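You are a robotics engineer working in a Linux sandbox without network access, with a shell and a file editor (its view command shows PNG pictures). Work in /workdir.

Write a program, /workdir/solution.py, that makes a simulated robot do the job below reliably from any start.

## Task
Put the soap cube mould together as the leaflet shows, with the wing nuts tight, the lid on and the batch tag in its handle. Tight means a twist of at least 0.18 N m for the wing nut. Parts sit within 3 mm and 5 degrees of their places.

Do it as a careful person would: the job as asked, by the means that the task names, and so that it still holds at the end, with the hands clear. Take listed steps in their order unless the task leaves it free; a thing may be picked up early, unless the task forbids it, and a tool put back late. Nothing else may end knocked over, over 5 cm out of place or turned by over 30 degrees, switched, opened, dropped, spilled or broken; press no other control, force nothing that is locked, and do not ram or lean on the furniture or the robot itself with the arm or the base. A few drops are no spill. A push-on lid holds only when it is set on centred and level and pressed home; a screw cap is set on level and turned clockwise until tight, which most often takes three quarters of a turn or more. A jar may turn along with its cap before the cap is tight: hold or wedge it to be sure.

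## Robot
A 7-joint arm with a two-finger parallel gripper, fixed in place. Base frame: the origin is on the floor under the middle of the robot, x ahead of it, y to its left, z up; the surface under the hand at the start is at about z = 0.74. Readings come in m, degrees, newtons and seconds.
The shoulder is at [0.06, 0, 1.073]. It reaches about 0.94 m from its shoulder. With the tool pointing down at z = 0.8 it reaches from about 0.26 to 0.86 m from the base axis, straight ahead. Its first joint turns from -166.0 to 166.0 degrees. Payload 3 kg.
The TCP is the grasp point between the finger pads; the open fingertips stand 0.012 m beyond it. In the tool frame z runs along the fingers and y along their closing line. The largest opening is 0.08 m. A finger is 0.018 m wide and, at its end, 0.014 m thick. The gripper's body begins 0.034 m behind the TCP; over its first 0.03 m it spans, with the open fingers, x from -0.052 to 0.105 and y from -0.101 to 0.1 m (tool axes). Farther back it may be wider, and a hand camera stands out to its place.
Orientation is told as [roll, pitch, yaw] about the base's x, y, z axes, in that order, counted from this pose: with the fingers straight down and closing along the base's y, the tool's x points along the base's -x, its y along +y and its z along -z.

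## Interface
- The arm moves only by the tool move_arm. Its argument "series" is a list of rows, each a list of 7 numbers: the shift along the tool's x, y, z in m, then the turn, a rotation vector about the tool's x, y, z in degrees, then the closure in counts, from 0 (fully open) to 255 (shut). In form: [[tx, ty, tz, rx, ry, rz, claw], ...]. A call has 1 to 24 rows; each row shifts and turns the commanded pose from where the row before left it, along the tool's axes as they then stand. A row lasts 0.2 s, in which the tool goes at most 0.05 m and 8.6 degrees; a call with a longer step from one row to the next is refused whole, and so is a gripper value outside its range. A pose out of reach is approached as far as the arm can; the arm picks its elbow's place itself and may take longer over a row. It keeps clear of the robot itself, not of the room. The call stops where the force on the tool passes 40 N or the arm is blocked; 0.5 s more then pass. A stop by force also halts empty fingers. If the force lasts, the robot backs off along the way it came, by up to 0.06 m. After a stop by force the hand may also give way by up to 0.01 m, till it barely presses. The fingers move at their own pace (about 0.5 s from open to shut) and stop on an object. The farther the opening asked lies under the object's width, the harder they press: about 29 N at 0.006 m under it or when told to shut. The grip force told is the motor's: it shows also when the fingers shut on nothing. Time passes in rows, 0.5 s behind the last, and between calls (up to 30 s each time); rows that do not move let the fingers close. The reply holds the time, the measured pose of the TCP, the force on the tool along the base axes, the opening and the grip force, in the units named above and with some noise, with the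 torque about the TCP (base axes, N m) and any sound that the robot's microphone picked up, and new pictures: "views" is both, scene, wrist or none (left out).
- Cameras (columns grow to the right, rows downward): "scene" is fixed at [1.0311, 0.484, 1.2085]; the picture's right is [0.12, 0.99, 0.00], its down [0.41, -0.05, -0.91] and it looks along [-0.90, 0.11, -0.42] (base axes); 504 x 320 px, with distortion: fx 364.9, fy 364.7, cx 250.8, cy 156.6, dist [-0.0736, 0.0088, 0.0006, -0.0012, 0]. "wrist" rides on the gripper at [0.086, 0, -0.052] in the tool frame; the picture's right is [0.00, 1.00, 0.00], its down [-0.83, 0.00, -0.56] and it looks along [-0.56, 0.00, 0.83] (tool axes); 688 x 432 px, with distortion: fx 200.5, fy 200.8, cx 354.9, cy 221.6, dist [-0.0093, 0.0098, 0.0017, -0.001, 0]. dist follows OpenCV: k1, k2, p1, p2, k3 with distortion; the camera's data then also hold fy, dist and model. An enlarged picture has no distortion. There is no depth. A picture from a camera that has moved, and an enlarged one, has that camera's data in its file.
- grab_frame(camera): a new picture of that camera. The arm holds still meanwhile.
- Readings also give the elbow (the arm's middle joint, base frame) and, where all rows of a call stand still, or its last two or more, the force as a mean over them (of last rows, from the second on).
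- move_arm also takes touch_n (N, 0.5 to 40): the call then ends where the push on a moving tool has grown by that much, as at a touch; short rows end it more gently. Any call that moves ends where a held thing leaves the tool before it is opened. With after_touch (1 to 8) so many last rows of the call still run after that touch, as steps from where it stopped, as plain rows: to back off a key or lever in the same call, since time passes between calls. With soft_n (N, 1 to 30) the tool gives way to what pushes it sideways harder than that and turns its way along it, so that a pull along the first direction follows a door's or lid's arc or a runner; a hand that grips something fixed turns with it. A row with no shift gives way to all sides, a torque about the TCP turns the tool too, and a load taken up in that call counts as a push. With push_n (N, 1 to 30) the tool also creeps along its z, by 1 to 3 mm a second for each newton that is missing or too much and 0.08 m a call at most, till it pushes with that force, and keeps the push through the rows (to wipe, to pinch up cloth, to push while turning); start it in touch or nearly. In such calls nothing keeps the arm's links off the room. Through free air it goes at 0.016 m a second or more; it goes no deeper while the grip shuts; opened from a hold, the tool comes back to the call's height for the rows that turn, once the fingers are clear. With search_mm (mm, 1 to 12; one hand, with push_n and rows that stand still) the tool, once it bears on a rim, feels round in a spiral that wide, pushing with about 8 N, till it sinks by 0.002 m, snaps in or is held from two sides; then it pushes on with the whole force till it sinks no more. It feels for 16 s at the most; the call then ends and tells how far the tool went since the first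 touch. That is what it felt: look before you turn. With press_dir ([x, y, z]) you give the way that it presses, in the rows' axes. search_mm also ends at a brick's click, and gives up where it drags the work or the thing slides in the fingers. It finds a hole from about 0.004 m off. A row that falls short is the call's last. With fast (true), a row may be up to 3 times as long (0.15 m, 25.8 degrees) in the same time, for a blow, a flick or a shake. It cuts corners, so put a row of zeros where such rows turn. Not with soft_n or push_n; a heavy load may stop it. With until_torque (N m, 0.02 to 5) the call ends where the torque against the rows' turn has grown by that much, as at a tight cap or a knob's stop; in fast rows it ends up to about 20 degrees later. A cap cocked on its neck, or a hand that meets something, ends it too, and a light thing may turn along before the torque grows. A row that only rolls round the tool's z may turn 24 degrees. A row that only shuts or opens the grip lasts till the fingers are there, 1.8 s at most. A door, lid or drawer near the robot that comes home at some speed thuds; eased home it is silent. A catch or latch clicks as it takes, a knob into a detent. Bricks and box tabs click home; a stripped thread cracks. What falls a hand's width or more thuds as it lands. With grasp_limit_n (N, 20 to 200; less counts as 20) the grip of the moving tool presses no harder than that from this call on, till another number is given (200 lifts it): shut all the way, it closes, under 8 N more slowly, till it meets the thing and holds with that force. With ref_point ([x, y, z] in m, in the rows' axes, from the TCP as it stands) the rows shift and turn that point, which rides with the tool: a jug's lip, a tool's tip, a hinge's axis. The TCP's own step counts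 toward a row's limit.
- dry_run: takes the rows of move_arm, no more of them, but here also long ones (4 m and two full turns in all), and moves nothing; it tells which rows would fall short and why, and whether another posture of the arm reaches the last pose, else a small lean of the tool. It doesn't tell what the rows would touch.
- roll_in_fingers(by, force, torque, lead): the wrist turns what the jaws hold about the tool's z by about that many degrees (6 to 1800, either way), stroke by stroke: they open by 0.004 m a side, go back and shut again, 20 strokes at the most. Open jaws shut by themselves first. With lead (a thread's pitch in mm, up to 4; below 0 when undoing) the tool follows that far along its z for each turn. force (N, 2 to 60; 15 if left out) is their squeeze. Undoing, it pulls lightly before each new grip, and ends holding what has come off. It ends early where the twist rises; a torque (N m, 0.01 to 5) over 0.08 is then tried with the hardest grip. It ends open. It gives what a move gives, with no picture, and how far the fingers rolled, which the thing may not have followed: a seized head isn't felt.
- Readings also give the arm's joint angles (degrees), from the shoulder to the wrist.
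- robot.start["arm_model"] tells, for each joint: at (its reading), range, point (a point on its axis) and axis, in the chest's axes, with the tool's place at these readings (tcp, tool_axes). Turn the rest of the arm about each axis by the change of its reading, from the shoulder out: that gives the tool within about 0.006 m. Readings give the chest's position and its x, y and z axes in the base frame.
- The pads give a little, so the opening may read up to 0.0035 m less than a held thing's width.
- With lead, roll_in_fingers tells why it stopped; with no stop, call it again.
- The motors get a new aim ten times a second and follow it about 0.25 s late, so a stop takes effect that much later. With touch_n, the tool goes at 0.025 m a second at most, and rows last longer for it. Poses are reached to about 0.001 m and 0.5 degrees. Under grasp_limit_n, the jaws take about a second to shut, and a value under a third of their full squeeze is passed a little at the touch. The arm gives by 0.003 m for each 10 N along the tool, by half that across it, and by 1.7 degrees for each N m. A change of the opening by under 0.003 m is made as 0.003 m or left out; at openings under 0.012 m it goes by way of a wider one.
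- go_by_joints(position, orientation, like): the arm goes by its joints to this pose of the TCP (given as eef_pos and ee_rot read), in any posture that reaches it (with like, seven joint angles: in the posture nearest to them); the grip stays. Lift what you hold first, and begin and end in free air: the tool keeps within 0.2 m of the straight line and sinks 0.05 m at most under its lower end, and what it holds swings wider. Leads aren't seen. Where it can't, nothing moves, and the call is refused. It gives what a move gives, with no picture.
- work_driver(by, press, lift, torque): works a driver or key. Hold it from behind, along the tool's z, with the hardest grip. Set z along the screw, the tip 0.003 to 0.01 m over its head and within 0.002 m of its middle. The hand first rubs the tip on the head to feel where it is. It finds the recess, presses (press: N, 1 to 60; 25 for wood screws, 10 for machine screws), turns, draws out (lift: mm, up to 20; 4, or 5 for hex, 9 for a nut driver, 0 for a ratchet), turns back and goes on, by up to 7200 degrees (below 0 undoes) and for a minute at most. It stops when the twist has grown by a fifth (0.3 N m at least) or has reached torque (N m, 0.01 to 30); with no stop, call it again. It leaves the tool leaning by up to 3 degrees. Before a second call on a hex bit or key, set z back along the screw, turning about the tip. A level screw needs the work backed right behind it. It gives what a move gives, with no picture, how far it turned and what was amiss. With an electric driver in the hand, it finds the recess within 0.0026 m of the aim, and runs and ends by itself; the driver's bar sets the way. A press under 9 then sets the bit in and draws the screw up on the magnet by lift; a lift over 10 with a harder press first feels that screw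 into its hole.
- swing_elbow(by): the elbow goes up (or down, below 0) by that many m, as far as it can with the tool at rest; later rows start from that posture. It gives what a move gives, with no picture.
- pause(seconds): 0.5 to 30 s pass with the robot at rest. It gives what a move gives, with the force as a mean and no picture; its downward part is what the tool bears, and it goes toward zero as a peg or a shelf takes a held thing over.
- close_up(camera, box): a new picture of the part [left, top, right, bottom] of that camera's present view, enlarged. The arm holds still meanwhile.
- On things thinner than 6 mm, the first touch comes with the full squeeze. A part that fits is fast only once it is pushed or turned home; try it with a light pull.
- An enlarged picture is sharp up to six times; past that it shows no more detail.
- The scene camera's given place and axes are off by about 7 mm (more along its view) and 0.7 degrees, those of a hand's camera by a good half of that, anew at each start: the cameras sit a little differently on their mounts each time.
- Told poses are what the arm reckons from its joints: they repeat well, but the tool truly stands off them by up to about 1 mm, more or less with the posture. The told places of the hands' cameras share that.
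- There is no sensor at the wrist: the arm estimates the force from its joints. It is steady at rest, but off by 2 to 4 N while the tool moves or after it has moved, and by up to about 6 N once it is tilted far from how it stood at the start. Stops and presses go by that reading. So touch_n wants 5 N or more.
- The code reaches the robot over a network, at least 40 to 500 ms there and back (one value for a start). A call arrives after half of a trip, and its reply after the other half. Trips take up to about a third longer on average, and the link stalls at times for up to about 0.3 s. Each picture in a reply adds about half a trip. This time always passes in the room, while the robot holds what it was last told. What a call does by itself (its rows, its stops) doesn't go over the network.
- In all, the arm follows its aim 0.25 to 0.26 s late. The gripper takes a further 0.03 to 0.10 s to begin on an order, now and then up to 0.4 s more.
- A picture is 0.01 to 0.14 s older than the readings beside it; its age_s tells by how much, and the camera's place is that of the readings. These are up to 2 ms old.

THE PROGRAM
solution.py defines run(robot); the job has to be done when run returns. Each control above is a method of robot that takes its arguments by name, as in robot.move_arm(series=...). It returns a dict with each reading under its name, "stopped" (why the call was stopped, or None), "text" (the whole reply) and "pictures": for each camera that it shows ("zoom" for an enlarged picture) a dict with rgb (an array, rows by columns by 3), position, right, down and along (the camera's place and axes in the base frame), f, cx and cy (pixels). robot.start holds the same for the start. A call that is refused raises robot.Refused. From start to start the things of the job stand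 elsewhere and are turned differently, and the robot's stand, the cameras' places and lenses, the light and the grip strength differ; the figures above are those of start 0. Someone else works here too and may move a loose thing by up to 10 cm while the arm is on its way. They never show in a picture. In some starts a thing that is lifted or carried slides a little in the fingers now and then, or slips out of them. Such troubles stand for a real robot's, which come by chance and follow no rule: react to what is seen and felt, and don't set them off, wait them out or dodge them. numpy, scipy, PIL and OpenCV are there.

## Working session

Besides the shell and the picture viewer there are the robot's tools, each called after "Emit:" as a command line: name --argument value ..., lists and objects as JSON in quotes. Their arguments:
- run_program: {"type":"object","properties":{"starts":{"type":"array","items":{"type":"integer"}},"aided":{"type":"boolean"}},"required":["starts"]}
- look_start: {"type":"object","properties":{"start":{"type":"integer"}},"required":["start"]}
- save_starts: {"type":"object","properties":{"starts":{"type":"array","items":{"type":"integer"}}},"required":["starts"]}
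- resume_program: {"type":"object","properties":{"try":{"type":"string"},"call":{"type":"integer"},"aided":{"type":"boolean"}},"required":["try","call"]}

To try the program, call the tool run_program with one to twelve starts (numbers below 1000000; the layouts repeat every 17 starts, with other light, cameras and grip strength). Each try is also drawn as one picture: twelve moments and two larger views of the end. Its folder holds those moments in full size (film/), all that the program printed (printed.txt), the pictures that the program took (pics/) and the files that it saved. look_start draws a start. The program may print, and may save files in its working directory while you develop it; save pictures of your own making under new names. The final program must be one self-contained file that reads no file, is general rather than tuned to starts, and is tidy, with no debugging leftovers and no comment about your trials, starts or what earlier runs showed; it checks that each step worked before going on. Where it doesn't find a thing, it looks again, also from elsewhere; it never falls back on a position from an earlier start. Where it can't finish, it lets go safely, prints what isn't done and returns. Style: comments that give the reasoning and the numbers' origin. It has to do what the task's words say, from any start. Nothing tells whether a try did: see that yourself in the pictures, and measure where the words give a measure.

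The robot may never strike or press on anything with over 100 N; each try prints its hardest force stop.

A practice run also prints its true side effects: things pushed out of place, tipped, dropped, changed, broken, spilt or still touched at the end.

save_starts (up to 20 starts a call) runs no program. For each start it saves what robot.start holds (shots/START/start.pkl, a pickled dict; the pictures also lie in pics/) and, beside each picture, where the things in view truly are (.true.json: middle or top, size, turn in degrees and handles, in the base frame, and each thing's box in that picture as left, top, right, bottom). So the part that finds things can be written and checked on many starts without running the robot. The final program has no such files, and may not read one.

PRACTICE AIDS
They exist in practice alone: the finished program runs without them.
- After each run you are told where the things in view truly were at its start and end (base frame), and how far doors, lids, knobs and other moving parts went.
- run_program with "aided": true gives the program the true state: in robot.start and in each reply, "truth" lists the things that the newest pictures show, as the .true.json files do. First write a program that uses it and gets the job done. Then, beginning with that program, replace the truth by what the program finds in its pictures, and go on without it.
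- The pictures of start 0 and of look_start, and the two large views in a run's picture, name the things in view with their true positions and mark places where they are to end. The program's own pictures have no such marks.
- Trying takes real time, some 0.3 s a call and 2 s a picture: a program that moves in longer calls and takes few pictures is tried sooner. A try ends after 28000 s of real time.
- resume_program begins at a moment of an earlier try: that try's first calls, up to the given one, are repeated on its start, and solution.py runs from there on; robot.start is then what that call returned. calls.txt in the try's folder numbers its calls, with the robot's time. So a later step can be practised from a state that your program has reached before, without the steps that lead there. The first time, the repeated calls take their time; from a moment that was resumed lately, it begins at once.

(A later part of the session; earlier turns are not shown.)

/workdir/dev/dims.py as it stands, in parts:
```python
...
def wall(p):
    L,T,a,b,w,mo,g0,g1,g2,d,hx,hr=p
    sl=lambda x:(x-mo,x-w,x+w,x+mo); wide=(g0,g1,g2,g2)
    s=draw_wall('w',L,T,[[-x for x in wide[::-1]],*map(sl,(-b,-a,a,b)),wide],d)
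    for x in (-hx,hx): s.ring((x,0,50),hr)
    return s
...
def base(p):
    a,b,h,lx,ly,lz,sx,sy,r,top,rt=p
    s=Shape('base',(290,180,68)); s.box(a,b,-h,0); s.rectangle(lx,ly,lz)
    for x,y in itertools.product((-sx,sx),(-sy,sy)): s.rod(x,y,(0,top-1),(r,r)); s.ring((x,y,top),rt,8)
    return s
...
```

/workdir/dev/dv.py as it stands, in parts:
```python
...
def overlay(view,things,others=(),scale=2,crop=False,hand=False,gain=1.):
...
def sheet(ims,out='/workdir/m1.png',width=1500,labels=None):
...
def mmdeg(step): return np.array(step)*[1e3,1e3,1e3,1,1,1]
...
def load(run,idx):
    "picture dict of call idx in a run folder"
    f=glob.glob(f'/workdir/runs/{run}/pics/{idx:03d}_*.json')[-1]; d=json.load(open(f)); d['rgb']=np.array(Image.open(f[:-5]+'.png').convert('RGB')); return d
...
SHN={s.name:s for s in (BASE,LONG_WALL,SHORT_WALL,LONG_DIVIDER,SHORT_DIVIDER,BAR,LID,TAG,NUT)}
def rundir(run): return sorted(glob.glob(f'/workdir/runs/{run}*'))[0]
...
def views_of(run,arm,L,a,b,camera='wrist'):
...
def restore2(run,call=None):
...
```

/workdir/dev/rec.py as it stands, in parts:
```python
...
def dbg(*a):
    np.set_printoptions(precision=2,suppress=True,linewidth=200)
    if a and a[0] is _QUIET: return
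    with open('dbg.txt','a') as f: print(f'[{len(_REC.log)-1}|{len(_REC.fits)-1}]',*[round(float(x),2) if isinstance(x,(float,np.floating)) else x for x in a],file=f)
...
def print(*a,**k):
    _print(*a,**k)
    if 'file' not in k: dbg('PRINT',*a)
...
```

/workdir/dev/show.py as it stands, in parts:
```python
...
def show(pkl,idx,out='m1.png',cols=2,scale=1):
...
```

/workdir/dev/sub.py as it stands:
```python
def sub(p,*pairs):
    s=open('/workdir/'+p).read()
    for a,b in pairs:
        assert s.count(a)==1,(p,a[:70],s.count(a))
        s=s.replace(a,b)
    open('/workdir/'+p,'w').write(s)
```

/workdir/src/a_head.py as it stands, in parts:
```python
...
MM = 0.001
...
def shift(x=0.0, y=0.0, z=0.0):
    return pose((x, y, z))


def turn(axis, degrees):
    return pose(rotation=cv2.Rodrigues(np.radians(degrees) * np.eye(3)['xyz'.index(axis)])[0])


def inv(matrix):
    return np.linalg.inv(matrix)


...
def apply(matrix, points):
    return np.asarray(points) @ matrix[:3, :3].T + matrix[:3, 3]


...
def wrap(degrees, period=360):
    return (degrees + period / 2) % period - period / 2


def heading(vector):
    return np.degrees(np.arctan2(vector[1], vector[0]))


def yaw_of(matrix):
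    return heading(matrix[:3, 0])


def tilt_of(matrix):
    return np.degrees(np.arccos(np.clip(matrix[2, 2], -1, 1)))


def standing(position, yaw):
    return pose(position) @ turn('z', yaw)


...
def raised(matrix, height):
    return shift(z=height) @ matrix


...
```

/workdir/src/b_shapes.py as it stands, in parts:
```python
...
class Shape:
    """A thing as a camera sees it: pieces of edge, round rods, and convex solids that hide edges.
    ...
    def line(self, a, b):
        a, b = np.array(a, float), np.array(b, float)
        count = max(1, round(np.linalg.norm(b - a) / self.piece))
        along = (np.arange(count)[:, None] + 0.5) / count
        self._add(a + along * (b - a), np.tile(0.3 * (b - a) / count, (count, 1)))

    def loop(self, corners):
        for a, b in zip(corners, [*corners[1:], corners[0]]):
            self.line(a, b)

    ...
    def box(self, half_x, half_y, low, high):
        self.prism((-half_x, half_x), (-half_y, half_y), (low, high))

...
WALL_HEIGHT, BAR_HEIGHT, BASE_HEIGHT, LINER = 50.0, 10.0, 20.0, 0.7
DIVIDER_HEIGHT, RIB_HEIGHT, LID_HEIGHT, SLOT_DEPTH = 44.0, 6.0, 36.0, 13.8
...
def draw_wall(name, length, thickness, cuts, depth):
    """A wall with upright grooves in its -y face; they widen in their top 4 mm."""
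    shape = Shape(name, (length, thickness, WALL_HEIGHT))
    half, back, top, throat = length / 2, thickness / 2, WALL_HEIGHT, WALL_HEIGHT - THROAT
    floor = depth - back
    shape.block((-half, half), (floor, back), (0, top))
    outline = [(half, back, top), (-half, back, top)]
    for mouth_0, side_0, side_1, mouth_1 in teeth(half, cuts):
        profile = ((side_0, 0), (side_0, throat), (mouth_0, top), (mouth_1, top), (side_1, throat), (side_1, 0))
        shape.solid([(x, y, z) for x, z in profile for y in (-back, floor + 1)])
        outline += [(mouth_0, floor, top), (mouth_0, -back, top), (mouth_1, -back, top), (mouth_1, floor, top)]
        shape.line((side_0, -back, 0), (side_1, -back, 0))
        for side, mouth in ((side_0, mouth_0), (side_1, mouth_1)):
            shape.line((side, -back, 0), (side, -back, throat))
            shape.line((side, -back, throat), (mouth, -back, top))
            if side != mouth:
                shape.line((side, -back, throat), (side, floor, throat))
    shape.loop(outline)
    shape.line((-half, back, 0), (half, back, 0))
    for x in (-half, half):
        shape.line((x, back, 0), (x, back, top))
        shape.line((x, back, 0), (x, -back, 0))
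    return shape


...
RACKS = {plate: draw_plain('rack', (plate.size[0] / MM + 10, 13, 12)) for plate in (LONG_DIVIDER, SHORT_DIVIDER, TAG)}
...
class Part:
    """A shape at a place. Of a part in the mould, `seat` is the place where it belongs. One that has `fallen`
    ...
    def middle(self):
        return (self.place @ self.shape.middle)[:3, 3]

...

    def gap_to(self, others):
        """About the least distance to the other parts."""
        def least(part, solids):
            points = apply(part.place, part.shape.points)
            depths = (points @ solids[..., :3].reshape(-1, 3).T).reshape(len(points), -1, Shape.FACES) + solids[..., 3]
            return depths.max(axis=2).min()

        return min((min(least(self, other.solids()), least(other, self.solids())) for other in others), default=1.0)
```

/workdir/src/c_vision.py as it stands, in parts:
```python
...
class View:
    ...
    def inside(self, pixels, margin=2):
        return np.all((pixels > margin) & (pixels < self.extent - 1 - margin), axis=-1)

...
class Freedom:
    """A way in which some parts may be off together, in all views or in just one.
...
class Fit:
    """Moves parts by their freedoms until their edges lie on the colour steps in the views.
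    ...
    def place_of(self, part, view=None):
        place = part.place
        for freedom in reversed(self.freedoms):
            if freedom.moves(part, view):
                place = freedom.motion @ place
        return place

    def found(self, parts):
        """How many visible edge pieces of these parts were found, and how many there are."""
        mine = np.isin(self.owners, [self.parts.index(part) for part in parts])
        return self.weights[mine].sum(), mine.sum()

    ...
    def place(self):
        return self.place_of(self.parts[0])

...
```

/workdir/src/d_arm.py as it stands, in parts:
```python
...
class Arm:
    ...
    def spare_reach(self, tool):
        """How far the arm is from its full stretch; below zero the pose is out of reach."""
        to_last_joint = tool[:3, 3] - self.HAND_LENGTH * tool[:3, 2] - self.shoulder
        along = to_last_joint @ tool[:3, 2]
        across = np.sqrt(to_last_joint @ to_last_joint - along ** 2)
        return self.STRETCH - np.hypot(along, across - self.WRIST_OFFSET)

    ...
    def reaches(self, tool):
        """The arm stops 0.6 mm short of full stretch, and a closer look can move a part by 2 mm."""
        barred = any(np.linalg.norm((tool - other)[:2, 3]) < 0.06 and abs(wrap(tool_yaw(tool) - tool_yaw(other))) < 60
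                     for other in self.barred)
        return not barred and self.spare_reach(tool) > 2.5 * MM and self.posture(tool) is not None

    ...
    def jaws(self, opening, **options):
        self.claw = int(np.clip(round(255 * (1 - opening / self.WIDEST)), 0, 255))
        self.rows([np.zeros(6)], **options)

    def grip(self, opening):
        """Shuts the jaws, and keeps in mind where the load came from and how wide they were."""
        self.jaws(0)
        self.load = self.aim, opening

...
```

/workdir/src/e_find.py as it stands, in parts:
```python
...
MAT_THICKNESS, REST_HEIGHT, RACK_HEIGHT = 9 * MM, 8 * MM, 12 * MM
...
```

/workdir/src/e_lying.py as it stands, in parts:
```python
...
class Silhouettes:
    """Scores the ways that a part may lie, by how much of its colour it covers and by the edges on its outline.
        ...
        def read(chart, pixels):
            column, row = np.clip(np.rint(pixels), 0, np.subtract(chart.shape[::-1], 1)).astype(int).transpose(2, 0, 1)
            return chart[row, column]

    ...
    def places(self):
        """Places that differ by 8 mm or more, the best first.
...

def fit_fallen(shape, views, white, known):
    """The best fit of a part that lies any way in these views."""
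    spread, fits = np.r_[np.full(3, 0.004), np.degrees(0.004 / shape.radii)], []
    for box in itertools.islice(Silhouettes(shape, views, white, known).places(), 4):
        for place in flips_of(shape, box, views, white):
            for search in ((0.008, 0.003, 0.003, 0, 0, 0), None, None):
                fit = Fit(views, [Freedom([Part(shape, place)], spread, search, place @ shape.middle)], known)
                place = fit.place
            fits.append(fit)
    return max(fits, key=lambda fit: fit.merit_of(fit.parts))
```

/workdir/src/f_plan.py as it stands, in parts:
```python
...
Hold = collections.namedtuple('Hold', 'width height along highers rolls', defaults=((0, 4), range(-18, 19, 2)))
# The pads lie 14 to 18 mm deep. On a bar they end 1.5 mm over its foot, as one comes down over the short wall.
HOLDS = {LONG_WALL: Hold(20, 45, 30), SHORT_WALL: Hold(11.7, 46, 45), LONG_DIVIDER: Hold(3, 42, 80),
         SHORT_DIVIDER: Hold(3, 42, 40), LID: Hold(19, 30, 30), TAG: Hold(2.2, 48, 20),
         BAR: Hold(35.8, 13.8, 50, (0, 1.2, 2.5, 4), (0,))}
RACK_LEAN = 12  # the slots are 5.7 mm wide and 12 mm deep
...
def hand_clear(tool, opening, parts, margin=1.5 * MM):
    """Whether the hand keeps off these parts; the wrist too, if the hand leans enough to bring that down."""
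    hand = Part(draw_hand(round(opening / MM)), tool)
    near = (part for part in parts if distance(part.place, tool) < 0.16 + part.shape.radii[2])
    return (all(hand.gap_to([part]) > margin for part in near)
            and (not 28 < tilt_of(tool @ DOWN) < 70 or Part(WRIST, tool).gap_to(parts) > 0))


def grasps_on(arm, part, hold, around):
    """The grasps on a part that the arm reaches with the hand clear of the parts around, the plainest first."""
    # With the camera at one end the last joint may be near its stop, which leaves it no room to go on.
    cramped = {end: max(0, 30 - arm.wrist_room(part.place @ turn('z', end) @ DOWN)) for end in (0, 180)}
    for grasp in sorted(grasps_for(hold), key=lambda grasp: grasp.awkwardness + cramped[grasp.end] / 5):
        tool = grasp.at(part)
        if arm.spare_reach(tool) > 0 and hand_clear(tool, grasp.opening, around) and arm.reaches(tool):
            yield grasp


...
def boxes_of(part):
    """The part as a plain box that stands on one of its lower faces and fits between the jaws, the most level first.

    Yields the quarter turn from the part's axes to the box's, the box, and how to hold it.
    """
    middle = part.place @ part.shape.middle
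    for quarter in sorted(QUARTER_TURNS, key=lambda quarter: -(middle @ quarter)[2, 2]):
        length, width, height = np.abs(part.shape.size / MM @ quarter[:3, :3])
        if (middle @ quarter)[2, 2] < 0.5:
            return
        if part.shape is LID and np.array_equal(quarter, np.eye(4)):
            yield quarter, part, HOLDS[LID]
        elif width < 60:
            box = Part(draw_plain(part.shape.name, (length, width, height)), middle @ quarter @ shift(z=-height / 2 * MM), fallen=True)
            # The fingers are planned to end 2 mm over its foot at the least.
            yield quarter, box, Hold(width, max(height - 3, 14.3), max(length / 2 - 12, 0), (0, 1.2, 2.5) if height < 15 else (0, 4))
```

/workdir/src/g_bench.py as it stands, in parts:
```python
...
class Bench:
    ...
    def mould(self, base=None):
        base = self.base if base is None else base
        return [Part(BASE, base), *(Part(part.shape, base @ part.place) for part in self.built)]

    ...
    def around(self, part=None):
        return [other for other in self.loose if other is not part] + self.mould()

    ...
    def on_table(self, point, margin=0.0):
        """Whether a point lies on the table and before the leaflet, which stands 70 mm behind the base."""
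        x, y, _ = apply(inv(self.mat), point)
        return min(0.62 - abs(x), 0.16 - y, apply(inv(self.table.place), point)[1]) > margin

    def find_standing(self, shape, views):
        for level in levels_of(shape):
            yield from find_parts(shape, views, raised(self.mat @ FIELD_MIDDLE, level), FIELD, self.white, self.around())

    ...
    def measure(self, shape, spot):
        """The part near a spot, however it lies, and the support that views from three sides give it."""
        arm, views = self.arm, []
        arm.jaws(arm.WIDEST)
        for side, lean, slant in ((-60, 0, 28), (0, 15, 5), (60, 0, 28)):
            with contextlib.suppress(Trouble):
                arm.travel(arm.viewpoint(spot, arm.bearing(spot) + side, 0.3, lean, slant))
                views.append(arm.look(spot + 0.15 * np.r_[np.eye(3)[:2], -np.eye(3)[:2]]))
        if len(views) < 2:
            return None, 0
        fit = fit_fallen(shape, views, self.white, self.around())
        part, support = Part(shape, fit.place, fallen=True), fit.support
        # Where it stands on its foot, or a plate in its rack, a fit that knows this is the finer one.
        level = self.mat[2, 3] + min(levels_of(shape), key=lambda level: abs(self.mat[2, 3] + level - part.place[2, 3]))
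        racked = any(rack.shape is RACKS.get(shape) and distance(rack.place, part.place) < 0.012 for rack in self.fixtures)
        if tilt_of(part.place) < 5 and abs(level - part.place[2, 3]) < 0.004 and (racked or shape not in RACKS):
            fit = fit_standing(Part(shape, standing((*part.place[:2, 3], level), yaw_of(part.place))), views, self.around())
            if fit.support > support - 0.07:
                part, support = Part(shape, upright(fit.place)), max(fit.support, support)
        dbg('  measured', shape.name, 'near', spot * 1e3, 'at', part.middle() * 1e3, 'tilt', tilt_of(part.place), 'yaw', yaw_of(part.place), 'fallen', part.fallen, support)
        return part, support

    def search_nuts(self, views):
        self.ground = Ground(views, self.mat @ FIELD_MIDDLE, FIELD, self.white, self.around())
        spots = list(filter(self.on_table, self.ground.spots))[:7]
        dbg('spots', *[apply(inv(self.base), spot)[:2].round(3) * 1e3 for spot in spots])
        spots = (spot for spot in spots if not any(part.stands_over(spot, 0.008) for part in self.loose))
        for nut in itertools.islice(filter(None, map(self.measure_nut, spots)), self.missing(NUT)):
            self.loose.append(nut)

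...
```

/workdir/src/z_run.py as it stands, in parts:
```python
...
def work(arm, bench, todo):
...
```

```bash
cd /workdir; cat > dev/t48.py <<'E'
exec(open('/workdir/dev/dv.py').read())
rows=[]
for d in sorted(glob.glob('/workdir/runs/053*')):
    run=os.path.basename(d); arm,bench,L=restore2(run)
    for e in pickle.load(open(d+'/coll.pkl','rb')):
        p=Part(SHN[e['name']],inv(bench.base)@e['place']); m=p.middle()*1e3; n=p.place[:3,1]*np.sign(p.place[2,1]+1e-9)
        rows.append(f"{e['name']:13} {run[9:]:>2} c{e['call']:3} sup {e['support']:.2f} mid {m[0]:4.0f} {m[1]:4.0f} h {m[2]+20:3.0f} tilt {tilt_of(p.place):3.0f} slope {np.degrees(np.arccos(n[2])):2.0f} down {heading(n):4.0f} pitch {np.degrees(np.arcsin(abs(p.place[2,0]))):2.0f} yaw {wrap(yaw_of(p.place),180):4.0f} {'F' if e['fallen'] else ''}")
print('\n'.join(sorted(rows)))
E
python3 dev/t48.py; grep -B4 -A1 "limit" runs/053_start2/dbg.txt | cut -c1-170
```

```text
batch tag      0 c307 sup 0.85 mid  374 -210 h   7 tilt 105 slope 15 down  -91 pitch  0 yaw   -0 F
batch tag      2 c235 sup 0.88 mid  371 -178 h  26 tilt   5 slope 85 down  -90 pitch  0 yaw    0 F
batch tag      2 c253 sup 0.88 mid  374 -158 h   9 tilt 105 slope 15 down   90 pitch  1 yaw   -2 F
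batch tag      4 c347 sup 0.92 mid  371 -180 h  25 tilt   0 slope 90 down   90 pitch  0 yaw    0 
batch tag      4 c368 sup 0.92 mid  371 -180 h  25 tilt   0 slope 90 down   90 pitch  0 yaw    0 
batch tag      4 c388 sup 0.85 mid  387 -183 h  33 tilt  15 slope 83 down   91 pitch 13 yaw   -1 F
batch tag      7 c236 sup 0.86 mid  376 -179 h  32 tilt  11 slope 88 down  -91 pitch 11 yaw   -0 F
batch tag      7 c255 sup 0.59 mid  371 -180 h  35 tilt  19 slope 87 down  -87 pitch 19 yaw    2 F
batch tag      9 c347 sup 0.85 mid  370 -183 h  25 tilt   0 slope 90 down  -90 pitch  0 yaw   -0 
batch tag      9 c367 sup 0.82 mid  370 -184 h  25 tilt   0 slope 90 down  -90 pitch  0 yaw   -0 
batch tag      9 c388 sup 0.81 mid  371 -180 h  23 tilt  10 slope 84 down   90 pitch  8 yaw   -1 F
batch tag     10 c247 sup 0.91 mid  370 -185 h  25 tilt   0 slope 90 down  -90 pitch  0 yaw   -0 
batch tag     10 c267 sup 0.87 mid  372 -183 h  32 tilt  11 slope 85 down  -90 pitch 10 yaw    1 F
batch tag     10 c286 sup 0.88 mid  388 -162 h   9 tilt 107 slope 17 down   89 pitch  0 yaw   -1 F
batch tag     11 c281 sup 0.78 mid  371 -181 h  25 tilt   6 slope 84 down   90 pitch  0 yaw    0 F
batch tag     11 c299 sup 0.78 mid  371 -188 h  29 tilt  27 slope 63 down   90 pitch  0 yaw   -0 F
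batch tag     11 c318 sup 0.82 mid  370 -202 h   9 tilt 101 slope 11 down  -94 pitch  1 yaw   -0 F
long divider   0 c 87 sup 0.90 mid  294   37 h  23 tilt   0 slope 90 down  -90 pitch  0 yaw    0 
long divider   0 c107 sup 0.83 mid  296   20 h  21 tilt  75 slope 15 down   90 pitch  0 yaw    0 F
long divider   0 c127 sup 0.80 mid  295   79 h  23 tilt   0 slope 90 down   90 pitch  0 yaw    0 
long divider   0 c148 sup 0.47 mid  213  206 h  10 tilt  50 slope 40 down  -89 pitch  0 yaw    0 F
long divider   2 c126 sup 0.77 mid  294   59 h  18 tilt  93 slope  3 down  -83 pitch  0 yaw    0 F
long divider   4 c148 sup 0.87 mid  295   80 h  23 tilt   0 slope 90 down  -90 pitch  0 yaw    0 
long divider   4 c169 sup 0.88 mid  294   80 h  23 tilt   0 slope 90 down   90 pitch  0 yaw    0 
long divider   4 c189 sup 0.88 mid  295   80 h  23 tilt   0 slope 90 down  -90 pitch  0 yaw    0 
long divider   6 c 84 sup 0.77 mid  295   37 h  24 tilt  12 slope 78 down   90 pitch  0 yaw    0 F
long divider   6 c103 sup 0.79 mid  294   34 h  23 tilt   0 slope 90 down   90 pitch  0 yaw   -0 
long divider   6 c123 sup 0.76 mid  294   34 h  23 tilt   0 slope 90 down  -90 pitch  0 yaw   -0 
long divider   6 c144 sup 0.78 mid  295   33 h  24 tilt  11 slope 79 down   90 pitch  0 yaw   -0 F
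long divider   6 c162 sup 0.79 mid  297   18 h  16 tilt  91 slope  1 down  -78 pitch  0 yaw    0 F
long divider   7 c 89 sup 0.81 mid  294   37 h  22 tilt   0 slope 90 down  -90 pitch  0 yaw    0 
long divider   7 c109 sup 0.73 mid  294   19 h  29 tilt  63 slope 27 down   90 pitch  0 yaw   -0 F
long divider   7 c129 sup 0.85 mid  294   52 h  11 tilt  66 slope 24 down   90 pitch  0 yaw   -0 F
long divider   9 c112 sup 0.83 mid  295   37 h  22 tilt  10 slope 80 down   90 pitch  0 yaw    0 F
long divider   9 c131 sup 0.76 mid  294   19 h  22 tilt  77 slope 13 down   92 pitch  1 yaw   -0 F
long divider   9 c151 sup 0.78 mid  295   77 h  23 tilt  10 slope 80 down   90 pitch  0 yaw   -0 F
long divider   9 c169 sup 0.80 mid  296   76 h  22 tilt   0 slope 90 down  -90 pitch  0 yaw   -0 
long divider   9 c190 sup 0.78 mid  296   76 h  23 tilt  10 slope 80 down   90 pitch  0 yaw   -0 F
long divider  10 c145 sup 0.85 mid  298   17 h  22 tilt  67 slope 23 down   91 pitch  1 yaw    0 F
long divider  11 c133 sup 0.79 mid  296   41 h  22 tilt   7 slope 83 down  -90 pitch  0 yaw    0 F
long divider  11 c152 sup 0.79 mid  296   58 h  13 tilt  82 slope  8 down  -90 pitch  0 yaw    0 F
long divider  11 c172 sup 0.51 mid  234  234 h  10 tilt  54 slope 36 down  -74 pitch  0 yaw   16 F
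short divider  0 c168 sup 0.88 mid  185  -65 h  23 tilt   0 slope 90 down   -0 pitch  0 yaw   90 
short divider  0 c189 sup 0.90 mid  185  -65 h  23 tilt   0 slope 90 down    0 pitch  0 yaw  -90 
short divider  0 c210 sup 0.88 mid  186  -65 h  23 tilt   0 slope 90 down -180 pitch  0 yaw  -90 
short divider  0 c244 sup 0.87 mid  226  -66 h  23 tilt   0 slope 90 down  180 pitch  0 yaw   90 
short divider  0 c265 sup 0.87 mid  226  -66 h  23 tilt   0 slope 90 down    0 pitch  0 yaw  -90 
short divider  0 c286 sup 0.89 mid  226  -66 h  22 tilt   0 slope 90 down  180 pitch  0 yaw   90 
short divider  2 c175 sup 0.84 mid  267  -65 h  23 tilt   0 slope 90 down    0 pitch  0 yaw  -90 
short divider  2 c195 sup 0.84 mid  268  -66 h  23 tilt   0 slope 90 down    0 pitch  0 yaw  -90 
short divider  2 c215 sup 0.85 mid  267  -66 h  23 tilt   0 slope 90 down -180 pitch  0 yaw  -90 
short divider  4 c210 sup 0.91 mid  185  -65 h  22 tilt   0 slope 90 down    0 pitch  0 yaw  -90 
short divider  4 c231 sup 0.88 mid  185  -64 h  23 tilt   0 slope 90 down   -0 pitch  0 yaw   90 
short divider  4 c251 sup 0.81 mid  200  -67 h  14 tilt 105 slope 15 down    0 pitch  0 yaw   90 F
short divider  4 c286 sup 0.92 mid  267  -65 h  23 tilt   0 slope 90 down    0 pitch  0 yaw  -90 
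short divider  4 c307 sup 0.84 mid  265  -65 h  23 tilt   8 slope 82 down   -0 pitch  0 yaw  -90 F
short divider  4 c326 sup 0.83 mid  269  -65 h  22 tilt   8 slope 82 down -180 pitch  0 yaw  -90 F
short divider  6 c202 sup 0.87 mid  266  -72 h  23 tilt   0 slope 90 down   -1 pitch  0 yaw   89 
short divider  6 c223 sup 0.85 mid  266  -72 h  23 tilt   0 slope 90 down   -0 pitch  0 yaw   90 
short divider  6 c243 sup 0.87 mid  266  -72 h  23 tilt   0 slope 90 down  179 pitch  0 yaw   89 
short divider  7 c178 sup 0.81 mid  266  -66 h  30 tilt   4 slope 87 down    0 pitch  3 yaw  -90 F
short divider  7 c196 sup 0.83 mid  265  -67 h  23 tilt   6 slope 84 down    0 pitch  0 yaw  -90 F
short divider  7 c215 sup 0.84 mid  240  -70 h  15 tilt  90 slope  0 down  -81 pitch  0 yaw   86 F
short divider  9 c211 sup 0.87 mid  185  -67 h  22 tilt   0 slope 90 down   -0 pitch  0 yaw   90 
short divider  9 c232 sup 0.89 mid  185  -67 h  23 tilt   0 slope 90 down   -0 pitch  0 yaw   90 
short divider  9 c252 sup 0.89 mid  185  -67 h  22 tilt   0 slope 90 down   -0 pitch  0 yaw   90 
short divider  9 c287 sup 0.87 mid  226  -69 h  23 tilt   0 slope 90 down   -0 pitch  0 yaw   90 
short divider  9 c308 sup 0.85 mid  226  -80 h  29 tilt   6 slope 90 down  180 pitch  6 yaw   90 F
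short divider  9 c326 sup 0.84 mid  223  -83 h  30 tilt  10 slope 82 down   -0 pitch  6 yaw   89 F
short divider 10 c185 sup 0.90 mid  226  -69 h  23 tilt   0 slope 90 down  180 pitch  0 yaw   90 
short divider 10 c206 sup 0.87 mid  226  -70 h  22 tilt   0 slope 90 down   -0 pitch  0 yaw   90 
short divider 10 c226 sup 0.90 mid  267  -70 h  22 tilt   0 slope 90 down   -1 pitch  0 yaw   89 
short divider 11 c221 sup 0.82 mid  268  -64 h  22 tilt   0 slope 90 down    0 pitch  0 yaw  -90 
short divider 11 c241 sup 0.75 mid  269  -64 h  23 tilt   7 slope 83 down -180 pitch  0 yaw  -90 F
short divider 11 c260 sup 0.77 mid  265  -64 h  23 tilt   6 slope 84 down    0 pitch  0 yaw  -90 F
short wall     2 c 75 sup 0.84 mid  400  -65 h  26 tilt   0 slope 90 down -179 pitch  0 yaw  -89 
short wall     4 c 72 sup 0.89 mid  399  -65 h  26 tilt   0 slope 90 down  179 pitch  0 yaw   89 
short wall     4 c 93 sup 0.89 mid  399  -65 h  26 tilt   0 slope 90 down  179 pitch  0 yaw   89 
short wall     4 c113 sup 0.89 mid  399  -66 h  26 tilt   0 slope 90 down  178 pitch  0 yaw   88 
short wall     9 c 72 sup 0.84 mid  401  -63 h  26 tilt   0 slope 90 down -180 pitch  0 yaw  -90 
short wall     9 c 92 sup 0.80 mid  434  -62 h  10 tilt  90 slope  3 down   94 pitch  3 yaw   87 F
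short wall    10 c 71 sup 0.85 mid  398  -63 h  26 tilt   0 slope 90 down  178 pitch  0 yaw   88 
short wall    10 c 92 sup 0.87 mid  400  -63 h  26 tilt   0 slope 90 down  178 pitch  0 yaw   88 
short wall    10 c112 sup 0.85 mid  401  -61 h  25 tilt   0 slope 90 down  177 pitch  0 yaw   87 
short wall    11 c 72 sup 0.81 mid  399  -60 h  25 tilt   0 slope 90 down  177 pitch  0 yaw   87 
short wall    11 c 92 sup 0.84 mid  400  -61 h  25 tilt   0 slope 90 down  176 pitch  0 yaw   86 
short wall    11 c113 sup 0.83 mid  399  -61 h  25 tilt   0 slope 90 down  178 pitch  0 yaw   88 
[84|89]   lifted 0.0 [ 1.1 -2.  -2. ] [ 0.15  0.04 -0.04]
[84|89] PRINT Trouble('the fingers missed the short wall')
[91|90]   part  [-0.44 -0.41 -0.43  0.24  0.01 -0.05] 0.82 0.77 135
[96|90]   lifted 2.4 [ 2.  -1.9 -2.6] [ 0.15  0.05 -0.05]
[99|90]    stopped: stopped in row 6: the force on the tool passed its limit at 57 N (the  [ 0.6 -1.2 -0.3] [0.13 0.11 0.03] 2.4
[99|90] PRINT Trouble('the arm was stopped on its way: stopped in row 6: the force on the tool
```

```bash
cd /workdir
sed -n 1,97p src/e_find.py | cut -c1-170; sed -n 118,213p src/e_find.py | cut -c1-170
```

```text
# ------------------------------------------------------------------------------ finding the things

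# The colours of faces that point up, against the white of the base's liner, as the logarithms of
# red / green, blue / green and green. Light and shade change the first two by about 0.04 only.
TONES = {BASE: (0.42, -0.29, -0.73), LONG_WALL: (0.1, -0.19, -0.06), SHORT_WALL: (0.1, -0.19, -0.06),
         LONG_DIVIDER: (0, 0, 0), SHORT_DIVIDER: (-0.36, 0.34, -0.5), BAR: (0.19, -0.08, -1.0),
         LID: (0.44, -0.27, -0.9), TAG: (0.1, -0.6, -0.04)}
# The height of each part's top face, and a line along it that has the part's colour: (half length, y), all in mm.
TOP_FACES = {BASE: (0, 100, 75), LONG_WALL: (50, 110, 0), SHORT_WALL: (50, 60, 0), LONG_DIVIDER: (44, 100, 0),
             SHORT_DIVIDER: (44, 60, 0), BAR: (10, 55, 0), LID: (LID_HEIGHT, 42, 6), TAG: (50, 34, 0)}


def likeness(colours, tone, white, tolerance, shade=0.5):
    """How like a tone each colour is, 0 to 1."""
    red, green, blue = np.moveaxis(np.log((np.array(colours) + 2) / white), -1, 0)
    misfit = ((red - green - tone[0]) ** 2 + (blue - green - tone[1]) ** 2) / tolerance ** 2 + ((green - tone[2]) / shade) ** 2
    return np.exp(-0.5 * misfit)


class LevelMap:
    """Views laid onto one level plane. What lies in that plane falls on the same spot in all of them."""
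    PITCH = 2 * MM

    def __init__(self, views, frame, half_size):
        if not views:
            raise Trouble('the arm got to no place to look from')
        self.corner = frame @ shift(*np.negative(half_size))
        x, y = np.meshgrid(*(np.arange(-half, half, self.PITCH) for half in half_size))
        self.points = apply(frame, np.stack([x, y, 0 * x], axis=-1))
        self.colours, weights, edges = [], [], []
        for view in views:
            pixels = view.project(self.points)
            colours = view.sample(pixels)
            # The sixth power leaves each spot to the two or three views that are nearest to it.
            weights.append(view.shows(pixels) / np.sum((self.points - view.eye) ** 2, axis=-1) ** 3)
            # An edge is kept as its doubled direction, which is the same for dark to light and light to dark.
            down, across = np.gradient(colours, axis=(0, 1))
            doubled = np.sum((across + 1j * down) ** 2, axis=-1) / (np.linalg.norm(colours, axis=-1) + 40) ** 2
            edges.append(doubled / (np.abs(doubled) + 0.04 ** 2))
            self.colours.append(colours)
        self.weights = np.array(weights) / (np.sum(weights, axis=0) + 1e-9)
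        self.edges = np.sum(self.weights * edges, axis=0)

    def likeness(self, tone, white, tolerance=0.1):
        return np.sum(self.weights * likeness(self.colours, tone, white, tolerance), axis=0).astype(np.float32)

    def largest_patch(self, chart):
        patches, _ = ndimage.label(ndimage.uniform_filter(chart, 5) > 0.4)
        if not patches.any():
            raise Trouble('the table was not seen')
        return self.points[patches == 1 + np.argmax(np.bincount(patches.ravel())[1:])]

    def outside(self, chart):
        """How far each spot lies outside the outline of the largest patch of a colour."""
        outline = ConvexHull(self.largest_patch(chart)[:, :2]).equations
        return np.max(self.points[..., :2] @ outline[:, :2].T + outline[:, 2], axis=-1)

    def mean_over(self, chart, points, values):
        """For each spot: the mean of the chart at these points around it, each times its value."""
        cells = np.rint(points[:, 1::-1] / self.PITCH).astype(int)
        half = np.abs(cells).max(axis=0)
        kernel = np.zeros(2 * half + 1, np.float32)
        np.add.at(kernel, tuple((cells + half).T), values / len(cells))
        return cv2.filter2D(chart, -1, kernel, borderType=cv2.BORDER_CONSTANT)

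    def guesses(self, shape, white, tolerance=0.1):
        """Places for a part whose top face lies in this plane, the likeliest first."""
        level, half_length, y = np.array(TOP_FACES[shape]) * MM
        on_top = (np.abs(shape.points[:, 2] - level) < MM) & (shape.reaches[:, 2] == 0)
        outline, along = shape.points[on_top], shape.reaches[on_top]
        # An edge's colour step lies across it, hence the minus.
        facing = -np.cos(2 * np.arctan2(along[:, 1], along[:, 0]))
        inside = np.array(list(itertools.product(np.linspace(-half_length, half_length, 15), (-y, y), [0])))
        alike = self.likeness(TONES[shape], white, tolerance)
        # The ends of the face move by 3 mm from one yaw to the next.
        yaws = np.linspace(0, 180, 2 * int(np.pi / 2 * np.abs(outline[:, 0]).max() / (3 * MM)), endpoint=False)
        best, best_yaw = np.zeros(alike.shape), np.zeros(alike.shape)
        for yaw in yaws:
            edges = np.real(self.edges * np.exp(-2j * np.radians(yaw))).astype(np.float32)
            score = (self.mean_over(edges, apply(turn('z', yaw), outline), facing)
                     * self.mean_over(alike, apply(turn('z', yaw), inside), 1.0))
            best_yaw[score > best] = yaw
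            best = np.maximum(best, score)
        while best.max() > 0.04:
            spot = np.unravel_index(np.argmax(best), best.shape)
            place = standing(self.points[spot] - (0, 0, level), yaw_of(self.corner) + best_yaw[spot])
            yield place
            best[np.all(np.abs(apply(inv(place), self.points)[..., :2]) < (half_length / 2, 0.012), axis=-1)] = 0


def nearest_views(views, place, count):
    showing = [view for view in views if view.inside(view.project(place[:3, 3]))]
    return sorted(showing, key=lambda view: np.linalg.norm(view.eye - place[:3, 3]))[:count]


MAT_THICKNESS, REST_HEIGHT, RACK_HEIGHT = 9 * MM, 8 * MM, 12 * MM
STEEL, MAT, TABLE_TOP = (0, 0, -0.5), (-0.24, -0.04, -0.8), (0.18, -0.28, -0.4)
NUT_MIDDLE = shift(z=9 * MM)
NUT_HULL = NUT.points[ConvexHull(NUT.points).vertices]


def find_mat_and_table(views, floor, half_size, white):
    """The mat, which lies in this floor (a pose), and the table, from its front edge at the mat's right-hand end."""
    chart = LevelMap(views, floor, half_size)
    patch = apply(inv(floor), chart.largest_patch(chart.likeness(MAT, white, 0.07)))
    yaw = min(np.arange(-15, 15, 0.2), key=lambda yaw: np.prod(np.ptp(apply(turn('z', -yaw), patch)[:, :2], axis=0)))
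    frame, patch = floor @ standing((0, 0, -MAT_THICKNESS), yaw), apply(turn('z', -yaw), patch)
    low, high = patch.min(axis=0), patch.max(axis=0)
    mat = Part(draw_plain('mat', np.r_[(high - low)[:2], MAT_THICKNESS] / MM, 25), frame @ shift(*(low + high)[:2] / 2))
    # The mat lies about 40 mm from the edge.
    table = Part(TABLE_SLAB, frame @ shift(high[0], low[1] - 0.04))
    edge = Freedom([table], (0, 0.03, 0, 0, 0, 2), (0, 0.035, 0, 0, 0, 3), table.place @ shift(0.1))
    fit = Fit(nearest_views(views, edge.pivot, 1), [edge])
    dbg('  mat', low[:2] * 1e3, high[:2] * 1e3, yaw, 'table edge', mmdeg(edge.step)[[1, 5]], fit.support)
    return mat, Part(TABLE_SLAB, fit.place)


class Ground:
    """What a round of views shows of the table: its heights, the bare spots of the mat, and where nuts may be."""

    def __init__(self, views, floor, half_size, white, known):
        chart = LevelMap(views, floor, half_size)
        mat, table = (chart.likeness(tone, white, 0.07) for tone in (MAT, TABLE_TOP))
        ground = np.maximum(mat, table)
        # What isn't the colour of the ground there is taken for a rack, except along the blurred rims.
        off_table, off_mat = chart.outside(ground), chart.outside(mat)
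        covered = (ndimage.median_filter(np.where(off_mat < -0.008, mat, ground), 5) < 0.3) & (off_table < -0.008)
        heights = np.select([off_table > 0.003, covered, off_mat > 0.003], [-1, RACK_HEIGHT, -MAT_THICKNESS])
        self.chart, self.heights = chart, ndimage.maximum_filter(heights, 7)
        # A bare spot has 20 mm of mat all round; its room is how far the nearest higher thing is.
        bare, room = (ndimage.distance_transform_edt(level)[::8, ::8] * chart.PITCH for level in (self.heights == 0, self.heights <= 0))
        self.bare, self.room = chart.points[::8, ::8][bare > 0.02], room[bare > 0.02]
        # A nut is a small grey patch with mat or table all round it, rather than part of a large thing.
        ring = np.array([turn('z', angle)[:3, 0] * 0.026 for angle in range(0, 360, 10)])
        score = ndimage.gaussian_filter(chart.likeness(STEEL, white, 0.07), 5 * MM / chart.PITCH)
        score *= chart.mean_over(ground, ring, 1.0) ** 2 * np.where(ndimage.grey_opening(heights, 30) > 0, 0.3, 1)
        self.spots = []
        while score.max() > 0.06:
            spot = chart.points[np.unravel_index(np.argmax(score), score.shape)]
            hidden = any(view.hidden(spot[None], np.concatenate([view.hand, *map(Part.solids, known)]))
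                         for view in nearest_views(views, pose(spot), 1))
            if not hidden and not any(part.stands_over(spot, 0.004) for part in known):
                self.spots.append(spot)
            score[np.linalg.norm(chart.points - spot, axis=-1) < 0.018] = 0

    def headroom(self, points):
        """How far the points stay over the ground, at the least."""
        cells = np.rint(apply(inv(self.chart.corner), points)[:, 1::-1] / self.chart.PITCH).astype(int)
        return np.min(points[:, 2] - self.chart.corner[2, 3] - self.heights[tuple(np.clip(cells, 0, np.subtract(self.heights.shape, 1)).T)])


def nut_turns(pitch):
    """All the ways that a nut may lie, about `pitch` degrees apart."""
    for tilt in np.linspace(0, 180, round(180 / pitch) + 1):
        for side in np.linspace(0, 360, max(1, round(360 / pitch * np.sin(np.radians(tilt)))), endpoint=False):
            for spin in np.arange(0, 180, pitch):
                yield turn('z', side) @ turn('y', tilt) @ turn('z', spin)


def fit_nut(views, spot, levels, others):
    """A nut near this spot, however it lies, with its lowest point at one of these levels.

    Every way of lying gets votes from the edges in the views; the best few are then fitted.
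    """
    slides = np.array(list(itertools.product(*[np.linspace(-0.012, 0.012, 15)] * 2, np.array(levels) - levels[0])))
    charts = [(view, view.edge_chart(view.per_mm(spot), 0.5), np.rint(view.project(spot + slides) - view.project(spot)).astype(int))
              for view in views]
    ranked = []
    for way in nut_turns(13):
        place = shift(*(spot - apply(way, NUT_MIDDLE[:3, 3]))) @ way
        place = raised(place, levels[0] - apply(place, NUT_HULL)[:, 2].min())
        votes = np.zeros(len(slides))
        for view, edges, offsets in charts:
            middles, halves = NUT.edges(apply(inv(place), view.eye))
            pixels = view.project(apply(place, middles))
            along = (view.project(apply(place, middles + halves)) - pixels) @ (1, 1j)
            seen = ~view.hidden(apply(place, middles), Part(NUT, place).solids())
            column, row = np.clip(np.rint(pixels[seen]).astype(int) + offsets[:, None], 0, view.extent - 1).T
            # A piece that finds no edge counts against the way, or the one with the most pieces would win.
            votes += np.real(-np.conj(along[seen] ** 2) / np.abs(along[seen] ** 2 + 1e-9) @ edges[row, column]) - 0.2 * seen.sum()
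        ranked.append((votes.max(), shift(*slides[np.argmax(votes)]) @ place))
    ranked.sort(key=lambda entry: -entry[0])
    fits = [refit_nut(place, views, others) for _, place in ranked[:12]]
    return max(fits, key=lambda fit: fit.merit_of(fit.parts))


def refit_nut(place, views, others):
    for _ in range(2):
        fit = Fit(views, [Freedom([Part(NUT, place)], (0.002, 0.002, 0.002, 8, 8, 8), pivot=place @ NUT_MIDDLE)], others)
        place = fit.place
    return fit
```

```bash
cd /workdir; cat > /tmp/a.py <<'E'
exec(open('/workdir/dev/dv.py').read())
ims=[]
for run,k in (('053_start6',(0,4,7)),('053_start10',(2,5,8)),('053_start0',(1,3,10)),('053_start11',(4,5))):
    arm,bench,L=restore2(run); C=pickle.load(open(rundir(run)+'/coll.pkl','rb'))
    racks=[p for p in bench.fixtures if p.shape.name=='rack']
    for i in k:
        e=C[i]; V=views_of(run,arm,L,e['call']-9,e['call'])[-3:]; known=[Part(SHN[n],p) for n,p,f in e['loose']]+bench.mould()
        fr=Freedom(racks,(.004,.004,0,0,0,.7),(.01,.01,0,0,0,1.5),bench.base@shift(.28)); t0=time.time(); fit=Fit(V,[fr],known)
        print(run,e['name'],e['call'],mmdeg(fr.step),round(fit.support,2),fit.found(racks)[1],round(time.time()-t0,1))
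        if (run,i) in (('053_start6',4),('053_start10',2),('053_start0',3)): ims+=[overlay(v,[Part(p.shape,fit.place_of(p)) for p in racks]+[Part(SHN[e['name']],e['place'])],known,scale=.72) for v in V]
sheet(ims)
E
python3 /tmp/a.py
```

```text
053_start6 long divider 84 [-1.    0.39  0.    0.   -0.    0.03] 0.59 1078 0.4
053_start6 long divider 162 [ 1.63 -7.59  0.    0.   -0.   -0.44] 0.44 1072 0.2
053_start6 short divider 243 [ 1.55 -7.69  0.   -0.   -0.   -0.67] 0.62 1058 0.2
053_start10 short wall 112 [ 1.27  0.46  0.   -0.   -0.   -0.18] 0.61 846 0.2
053_start10 short divider 206 [-0.86 -5.3  -0.   -0.   -0.   -0.44] 0.67 1172 0.2
053_start10 batch tag 267 [ 1.9  -4.39  0.   -0.   -0.   -0.32] 0.52 689 0.1
053_start0 long divider 107 [ 0.11  0.45  0.   -0.    0.   -0.06] 0.6 1080 0.2
053_start0 long divider 148 [ 0.3   0.51  0.   -0.    0.    0.03] 0.68 836 0.2
053_start0 batch tag 307 [-0.44  0.49  0.   -0.    0.   -0.04] 0.64 615 0.1
053_start11 long divider 152 [-0.34  0.52  0.    0.   -0.   -0.09] 0.51 1109 0.2
053_start11 long divider 172 [-0.33  0.59 -0.    0.    0.   -0.09] 0.62 812 0.2
```

View /workdir/m1.png

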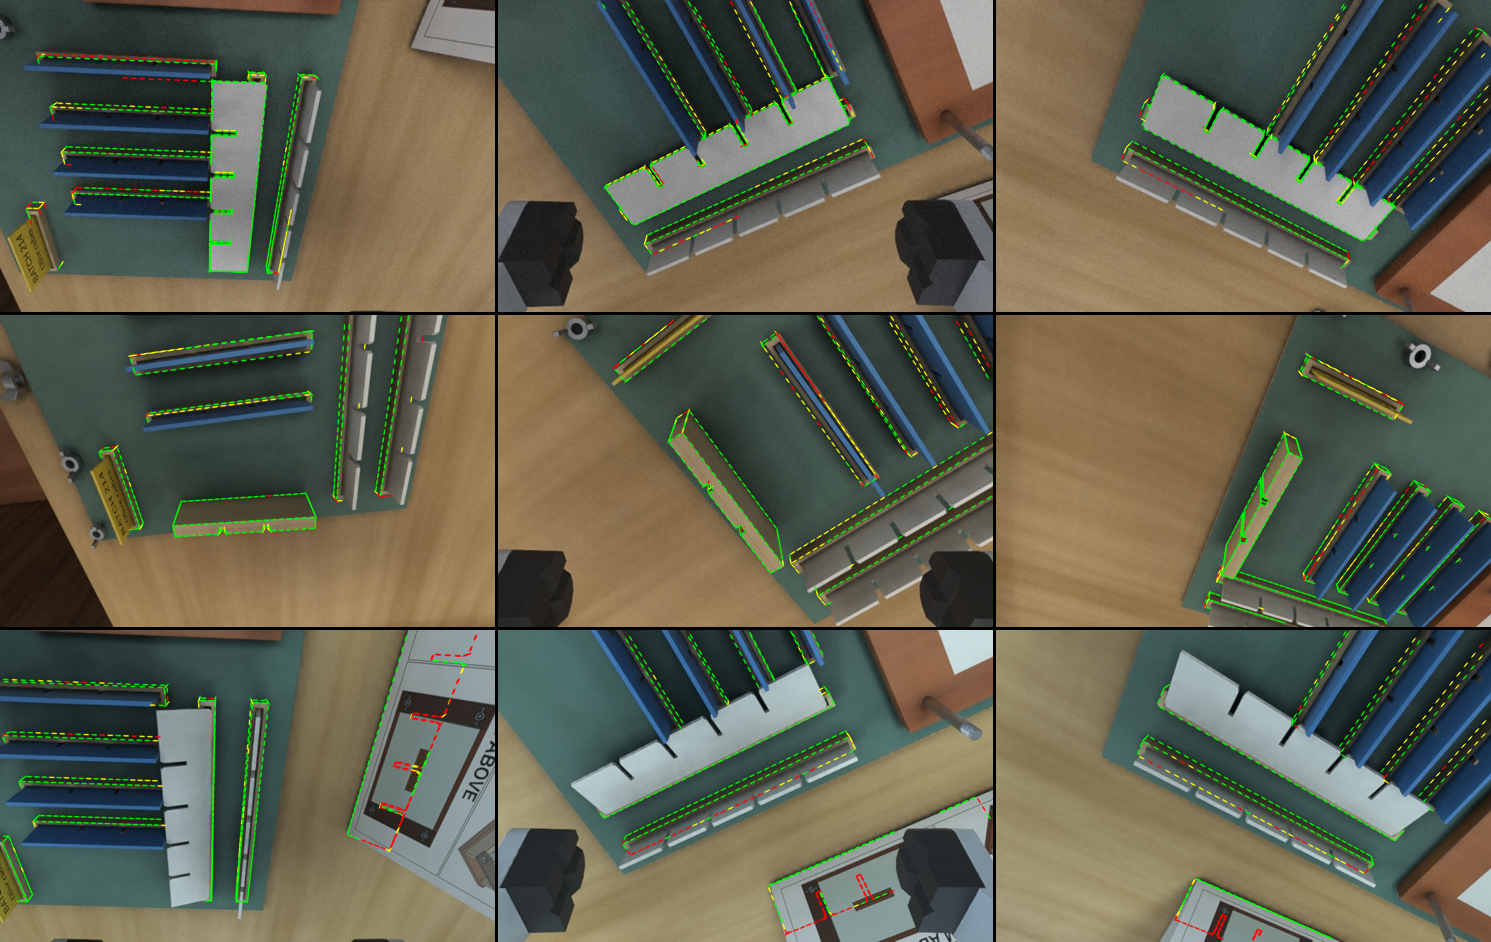

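```bash
cd /workdir; cp -r src src_053; cat > /tmp/e.py <<'E'
exec(open('/workdir/dev/sub.py').read())
sub('src/b_shapes.py',
("""    def gap_to(self, others):
        \"\"\"About the least distance to the other parts.\"\"\"
        def least(part, solids):
            points = apply(part.place, part.shape.points)
            depths = (points @ solids[..., :3].reshape(-1, 3).T).reshape(len(points), -1, Shape.FACES) + solids[..., 3]
            return depths.max(axis=2).min()

        return min((min(least(self, other.solids()), least(other, self.solids())) for other in others), default=1.0)
""","""    def gaps(self, points):
        \"\"\"About how far each point is from the part; below zero it is inside.\"\"\"
        solids = self.solids()
        depths = (points @ solids[..., :3].reshape(-1, 3).T).reshape(len(points), -1, Shape.FACES) + solids[..., 3]
        return depths.max(axis=2).min(axis=1)

    def gap_to(self, others):
        \"\"\"About the least distance to the other parts.\"\"\"
        pairs = (pair for other in others for pair in ((self, other), (other, self)))
        return min((one.gaps(apply(other.place, other.shape.points)).min() for one, other in pairs), default=1.0)

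    def moved(self, slide):
        return Part(self.shape, shift(*slide) @ self.place, fallen=True)
"""),
("""        shape.line((side_0, -back, 0), (side_1, -back, 0))
""",""),
("""    outline = [(half, back, top), (-half, back, top)]
""","""    outline, foot = [(half, back, top), (-half, back, top)], [(half, back, 0), (-half, back, 0)]
"""),
("""(mouth_1, floor, top)]
""","""(mouth_1, floor, top)]
        foot += [(side_0, floor, 0), (side_0, -back, 0), (side_1, -back, 0), (side_1, floor, 0)]
"""),
("""    shape.line((-half, back, 0), (half, back, 0))
""","""    shape.loop(foot)
"""),
("""        shape.line((x, back, 0), (x, -back, 0))
""",""))
sub('src/d_arm.py',
("""    def grip(self, opening):
        \"\"\"Shuts the jaws, and keeps in mind where the load came from and how wide they were.\"\"\"
        self.jaws(0)
""","""    def grip(self, opening, gently=False):
        \"\"\"Shuts the jaws, and keeps in mind where the load came from and how wide they were.\"\"\"
        self.jaws(0, grasp_limit_n=20 if gently else 200)
"""))
sub('src/e_lying.py',
("""def fit_fallen(shape, views, white, known):
    \"\"\"The best fit of a part that lies any way in these views.\"\"\"
""","""def fit_fallen(shape, boxes, views, white, known):
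    \"\"\"The best fit of a part that lies any way round in one of these boxes.\"\"\"
"""),
("    for box in itertools.islice(Silhouettes(shape, views, white, known).places(), 4):\n","    for box in boxes:\n"))
sub('src/f_plan.py',
("""# The pads lie 14 to 18 mm deep. On a bar they end 1.5 mm over its foot, as one comes down over the short wall.
""","""# The pads lie 14 to 18 mm deep. A bar is thinner, so the fingers go past its foot where there is room.
"""),
("BAR: Hold(35.8, 13.8, 50, (0, 1.2, 2.5, 4), (0,))}","BAR: Hold(35.8, 6.8, 60, (0, 3.5, 7, 8.2, 9.5, 11), (0,))}"),
("""        if arm.spare_reach(tool) > 0 and hand_clear(tool, grasp.opening, around) and arm.reaches(tool):
""","""        if arm.spare_reach(tool) > 0 and all(hand_clear(tool, *jaws) for jaws in ((grasp.opening, around), (grasp.width, around, MM))) and arm.reaches(tool):
"""),
("""            # The fingers are planned to end 2 mm over its foot at the least.
            yield quarter, box, Hold(width, max(height - 3, 14.3), max(length / 2 - 12, 0), (0, 1.2, 2.5) if height < 15 else (0, 4))
""","""            # The fingers are planned to end 2.3 mm over its foot, and feel their way on. Any higher over a plate's
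            # edge, one may ride up on it and wedge. Rolled by 16 degrees, the other edge is at the pad's upper end.
            highers = (0,) if height < 5 else (0, 1.5, 3)
            yield quarter, box, Hold(width, max(height - 3, 14.6), max(length / 2 - 12, 0), highers, range(-16, 17, 2))


def settled(box, grounds, obstacles):
    \"\"\"The box laid level on the lowest of these grounds that has room for it; None if it would tip there.\"\"\"
    middle = box.middle()
    lying = (Part(box.shape, standing((*middle[:2], level), yaw_of(box.place)), fallen=True) for level in grounds if level < middle[2] + 0.005)
    level = next((box for box in lying if box.gap_to(obstacles) > -0.7 * MM), None)
    if level is None:
        return None
    foot = np.array(list(itertools.product(np.linspace(-0.5, 0.5, 45), np.linspace(-0.5, 0.5, 23), [0]))) * box.shape.size
    borne = foot[np.min([other.gaps(apply(raised(level.place, -1.5 * MM), foot)) for other in obstacles], axis=0) < 0]
    # It is borne at least 3 mm to each side of its middle.
    return level if all(np.any(borne @ turn('z', way)[:3, 0] > 3 * MM) for way in range(0, 360, 15)) else None
"""))
sub('src/g_bench.py',
("""        fit = fit_fallen(shape, views, self.white, self.around())
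        part, support = Part(shape, fit.place, fallen=True), fit.support
""","""        self.follow_mat(views)
        # Seen edge on, a plate that stands shows little colour. The leaflet shows much of every part's.
        stands = (part.place for part in self.find_standing(shape, views) if np.linalg.norm(part.middle() - spot) < 0.1)
        lies = (box for box in Silhouettes(shape, views, self.white, self.around()).places() if self.on_table(Part(shape, box).middle()))
        boxes = [*itertools.islice(stands, 1), *itertools.islice(lies, 4)]
        if not boxes:
            return None, 0
        fit = fit_fallen(shape, boxes, views, self.white, self.around())
        sunk = min(0, Part(shape, fit.place).gap_to(self.fixtures[:2]))
        part, support = Part(shape, raised(fit.place, -sunk), fallen=True), fit.support
"""),
("""    def search_nuts(self, views):
""","""    def follow_mat(self, views):
        \"\"\"The mat can slide with all that is on it, which its racks show.\"\"\"
        racks = [part for part in self.fixtures if part.shape in RACKS.values()]
        if racks:
            slide = Freedom(racks, (0.004, 0.004, 0, 0, 0, 0.7), (0.01, 0.01, 0, 0, 0, 1.5))
            if Fit(views, [slide], self.around()).support > 0.4:
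                dbg('  mat', mmdeg(slide.step))
                self.mat = slide.motion @ self.mat
                for part in self.fixtures + self.loose:
                    part.place = part.place if part is self.table else slide.motion @ part.place

    def grounds(self):
        \"\"\"The heights of all that a part may lie on: table, mat, rests, racks, base, dividers, walls and bars.\"\"\"
        on_base = BASE_HEIGHT + np.array([LINER, LINER + DIVIDER_HEIGHT, WALL_HEIGHT, WALL_HEIGHT + BAR_HEIGHT])
        return self.mat[2, 3] + np.r_[-MAT_THICKNESS, 0, REST_HEIGHT, RACK_HEIGHT, on_base * MM]

    def search_nuts(self, views):
"""))
E
python3 /tmp/e.py; cat dev/sub.py; grep -h -B1 "  check" runs/051*/dbg.txt | python3 -c "
import sys,re,numpy as np
S=[];Z=[]
for l in sys.stdin:
    if 'mould' in l: S.append([float(x) for x in l.split()[-2:]])
    if 'check' in l: Z.append([float(x) for x in l[l.rindex('[')+1:l.rindex(']')].split()])
S=np.array(S);Z=np.array(Z); print(len(S),np.percentile(S[:,0],[0,2,10,50]),np.percentile(S[:,1],[0,10,50]),Z.min(0),Z.max(0))"
```

```text
def sub(p,*pairs):
    s=open('/workdir/'+p).read()
    for a,b in pairs:
        assert s.count(a)==1,(p,a[:70],s.count(a))
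        s=s.replace(a,b)
    open('/workdir/'+p,'w').write(s)
140 [0.67  0.71  0.839 0.89 ] [ 91.  106.  168.5] [-1.91 -1.57 -0.61 -0.75 -0.38 -0.41] [1.71 2.48 0.69 0.58 0.3  0.53]
```

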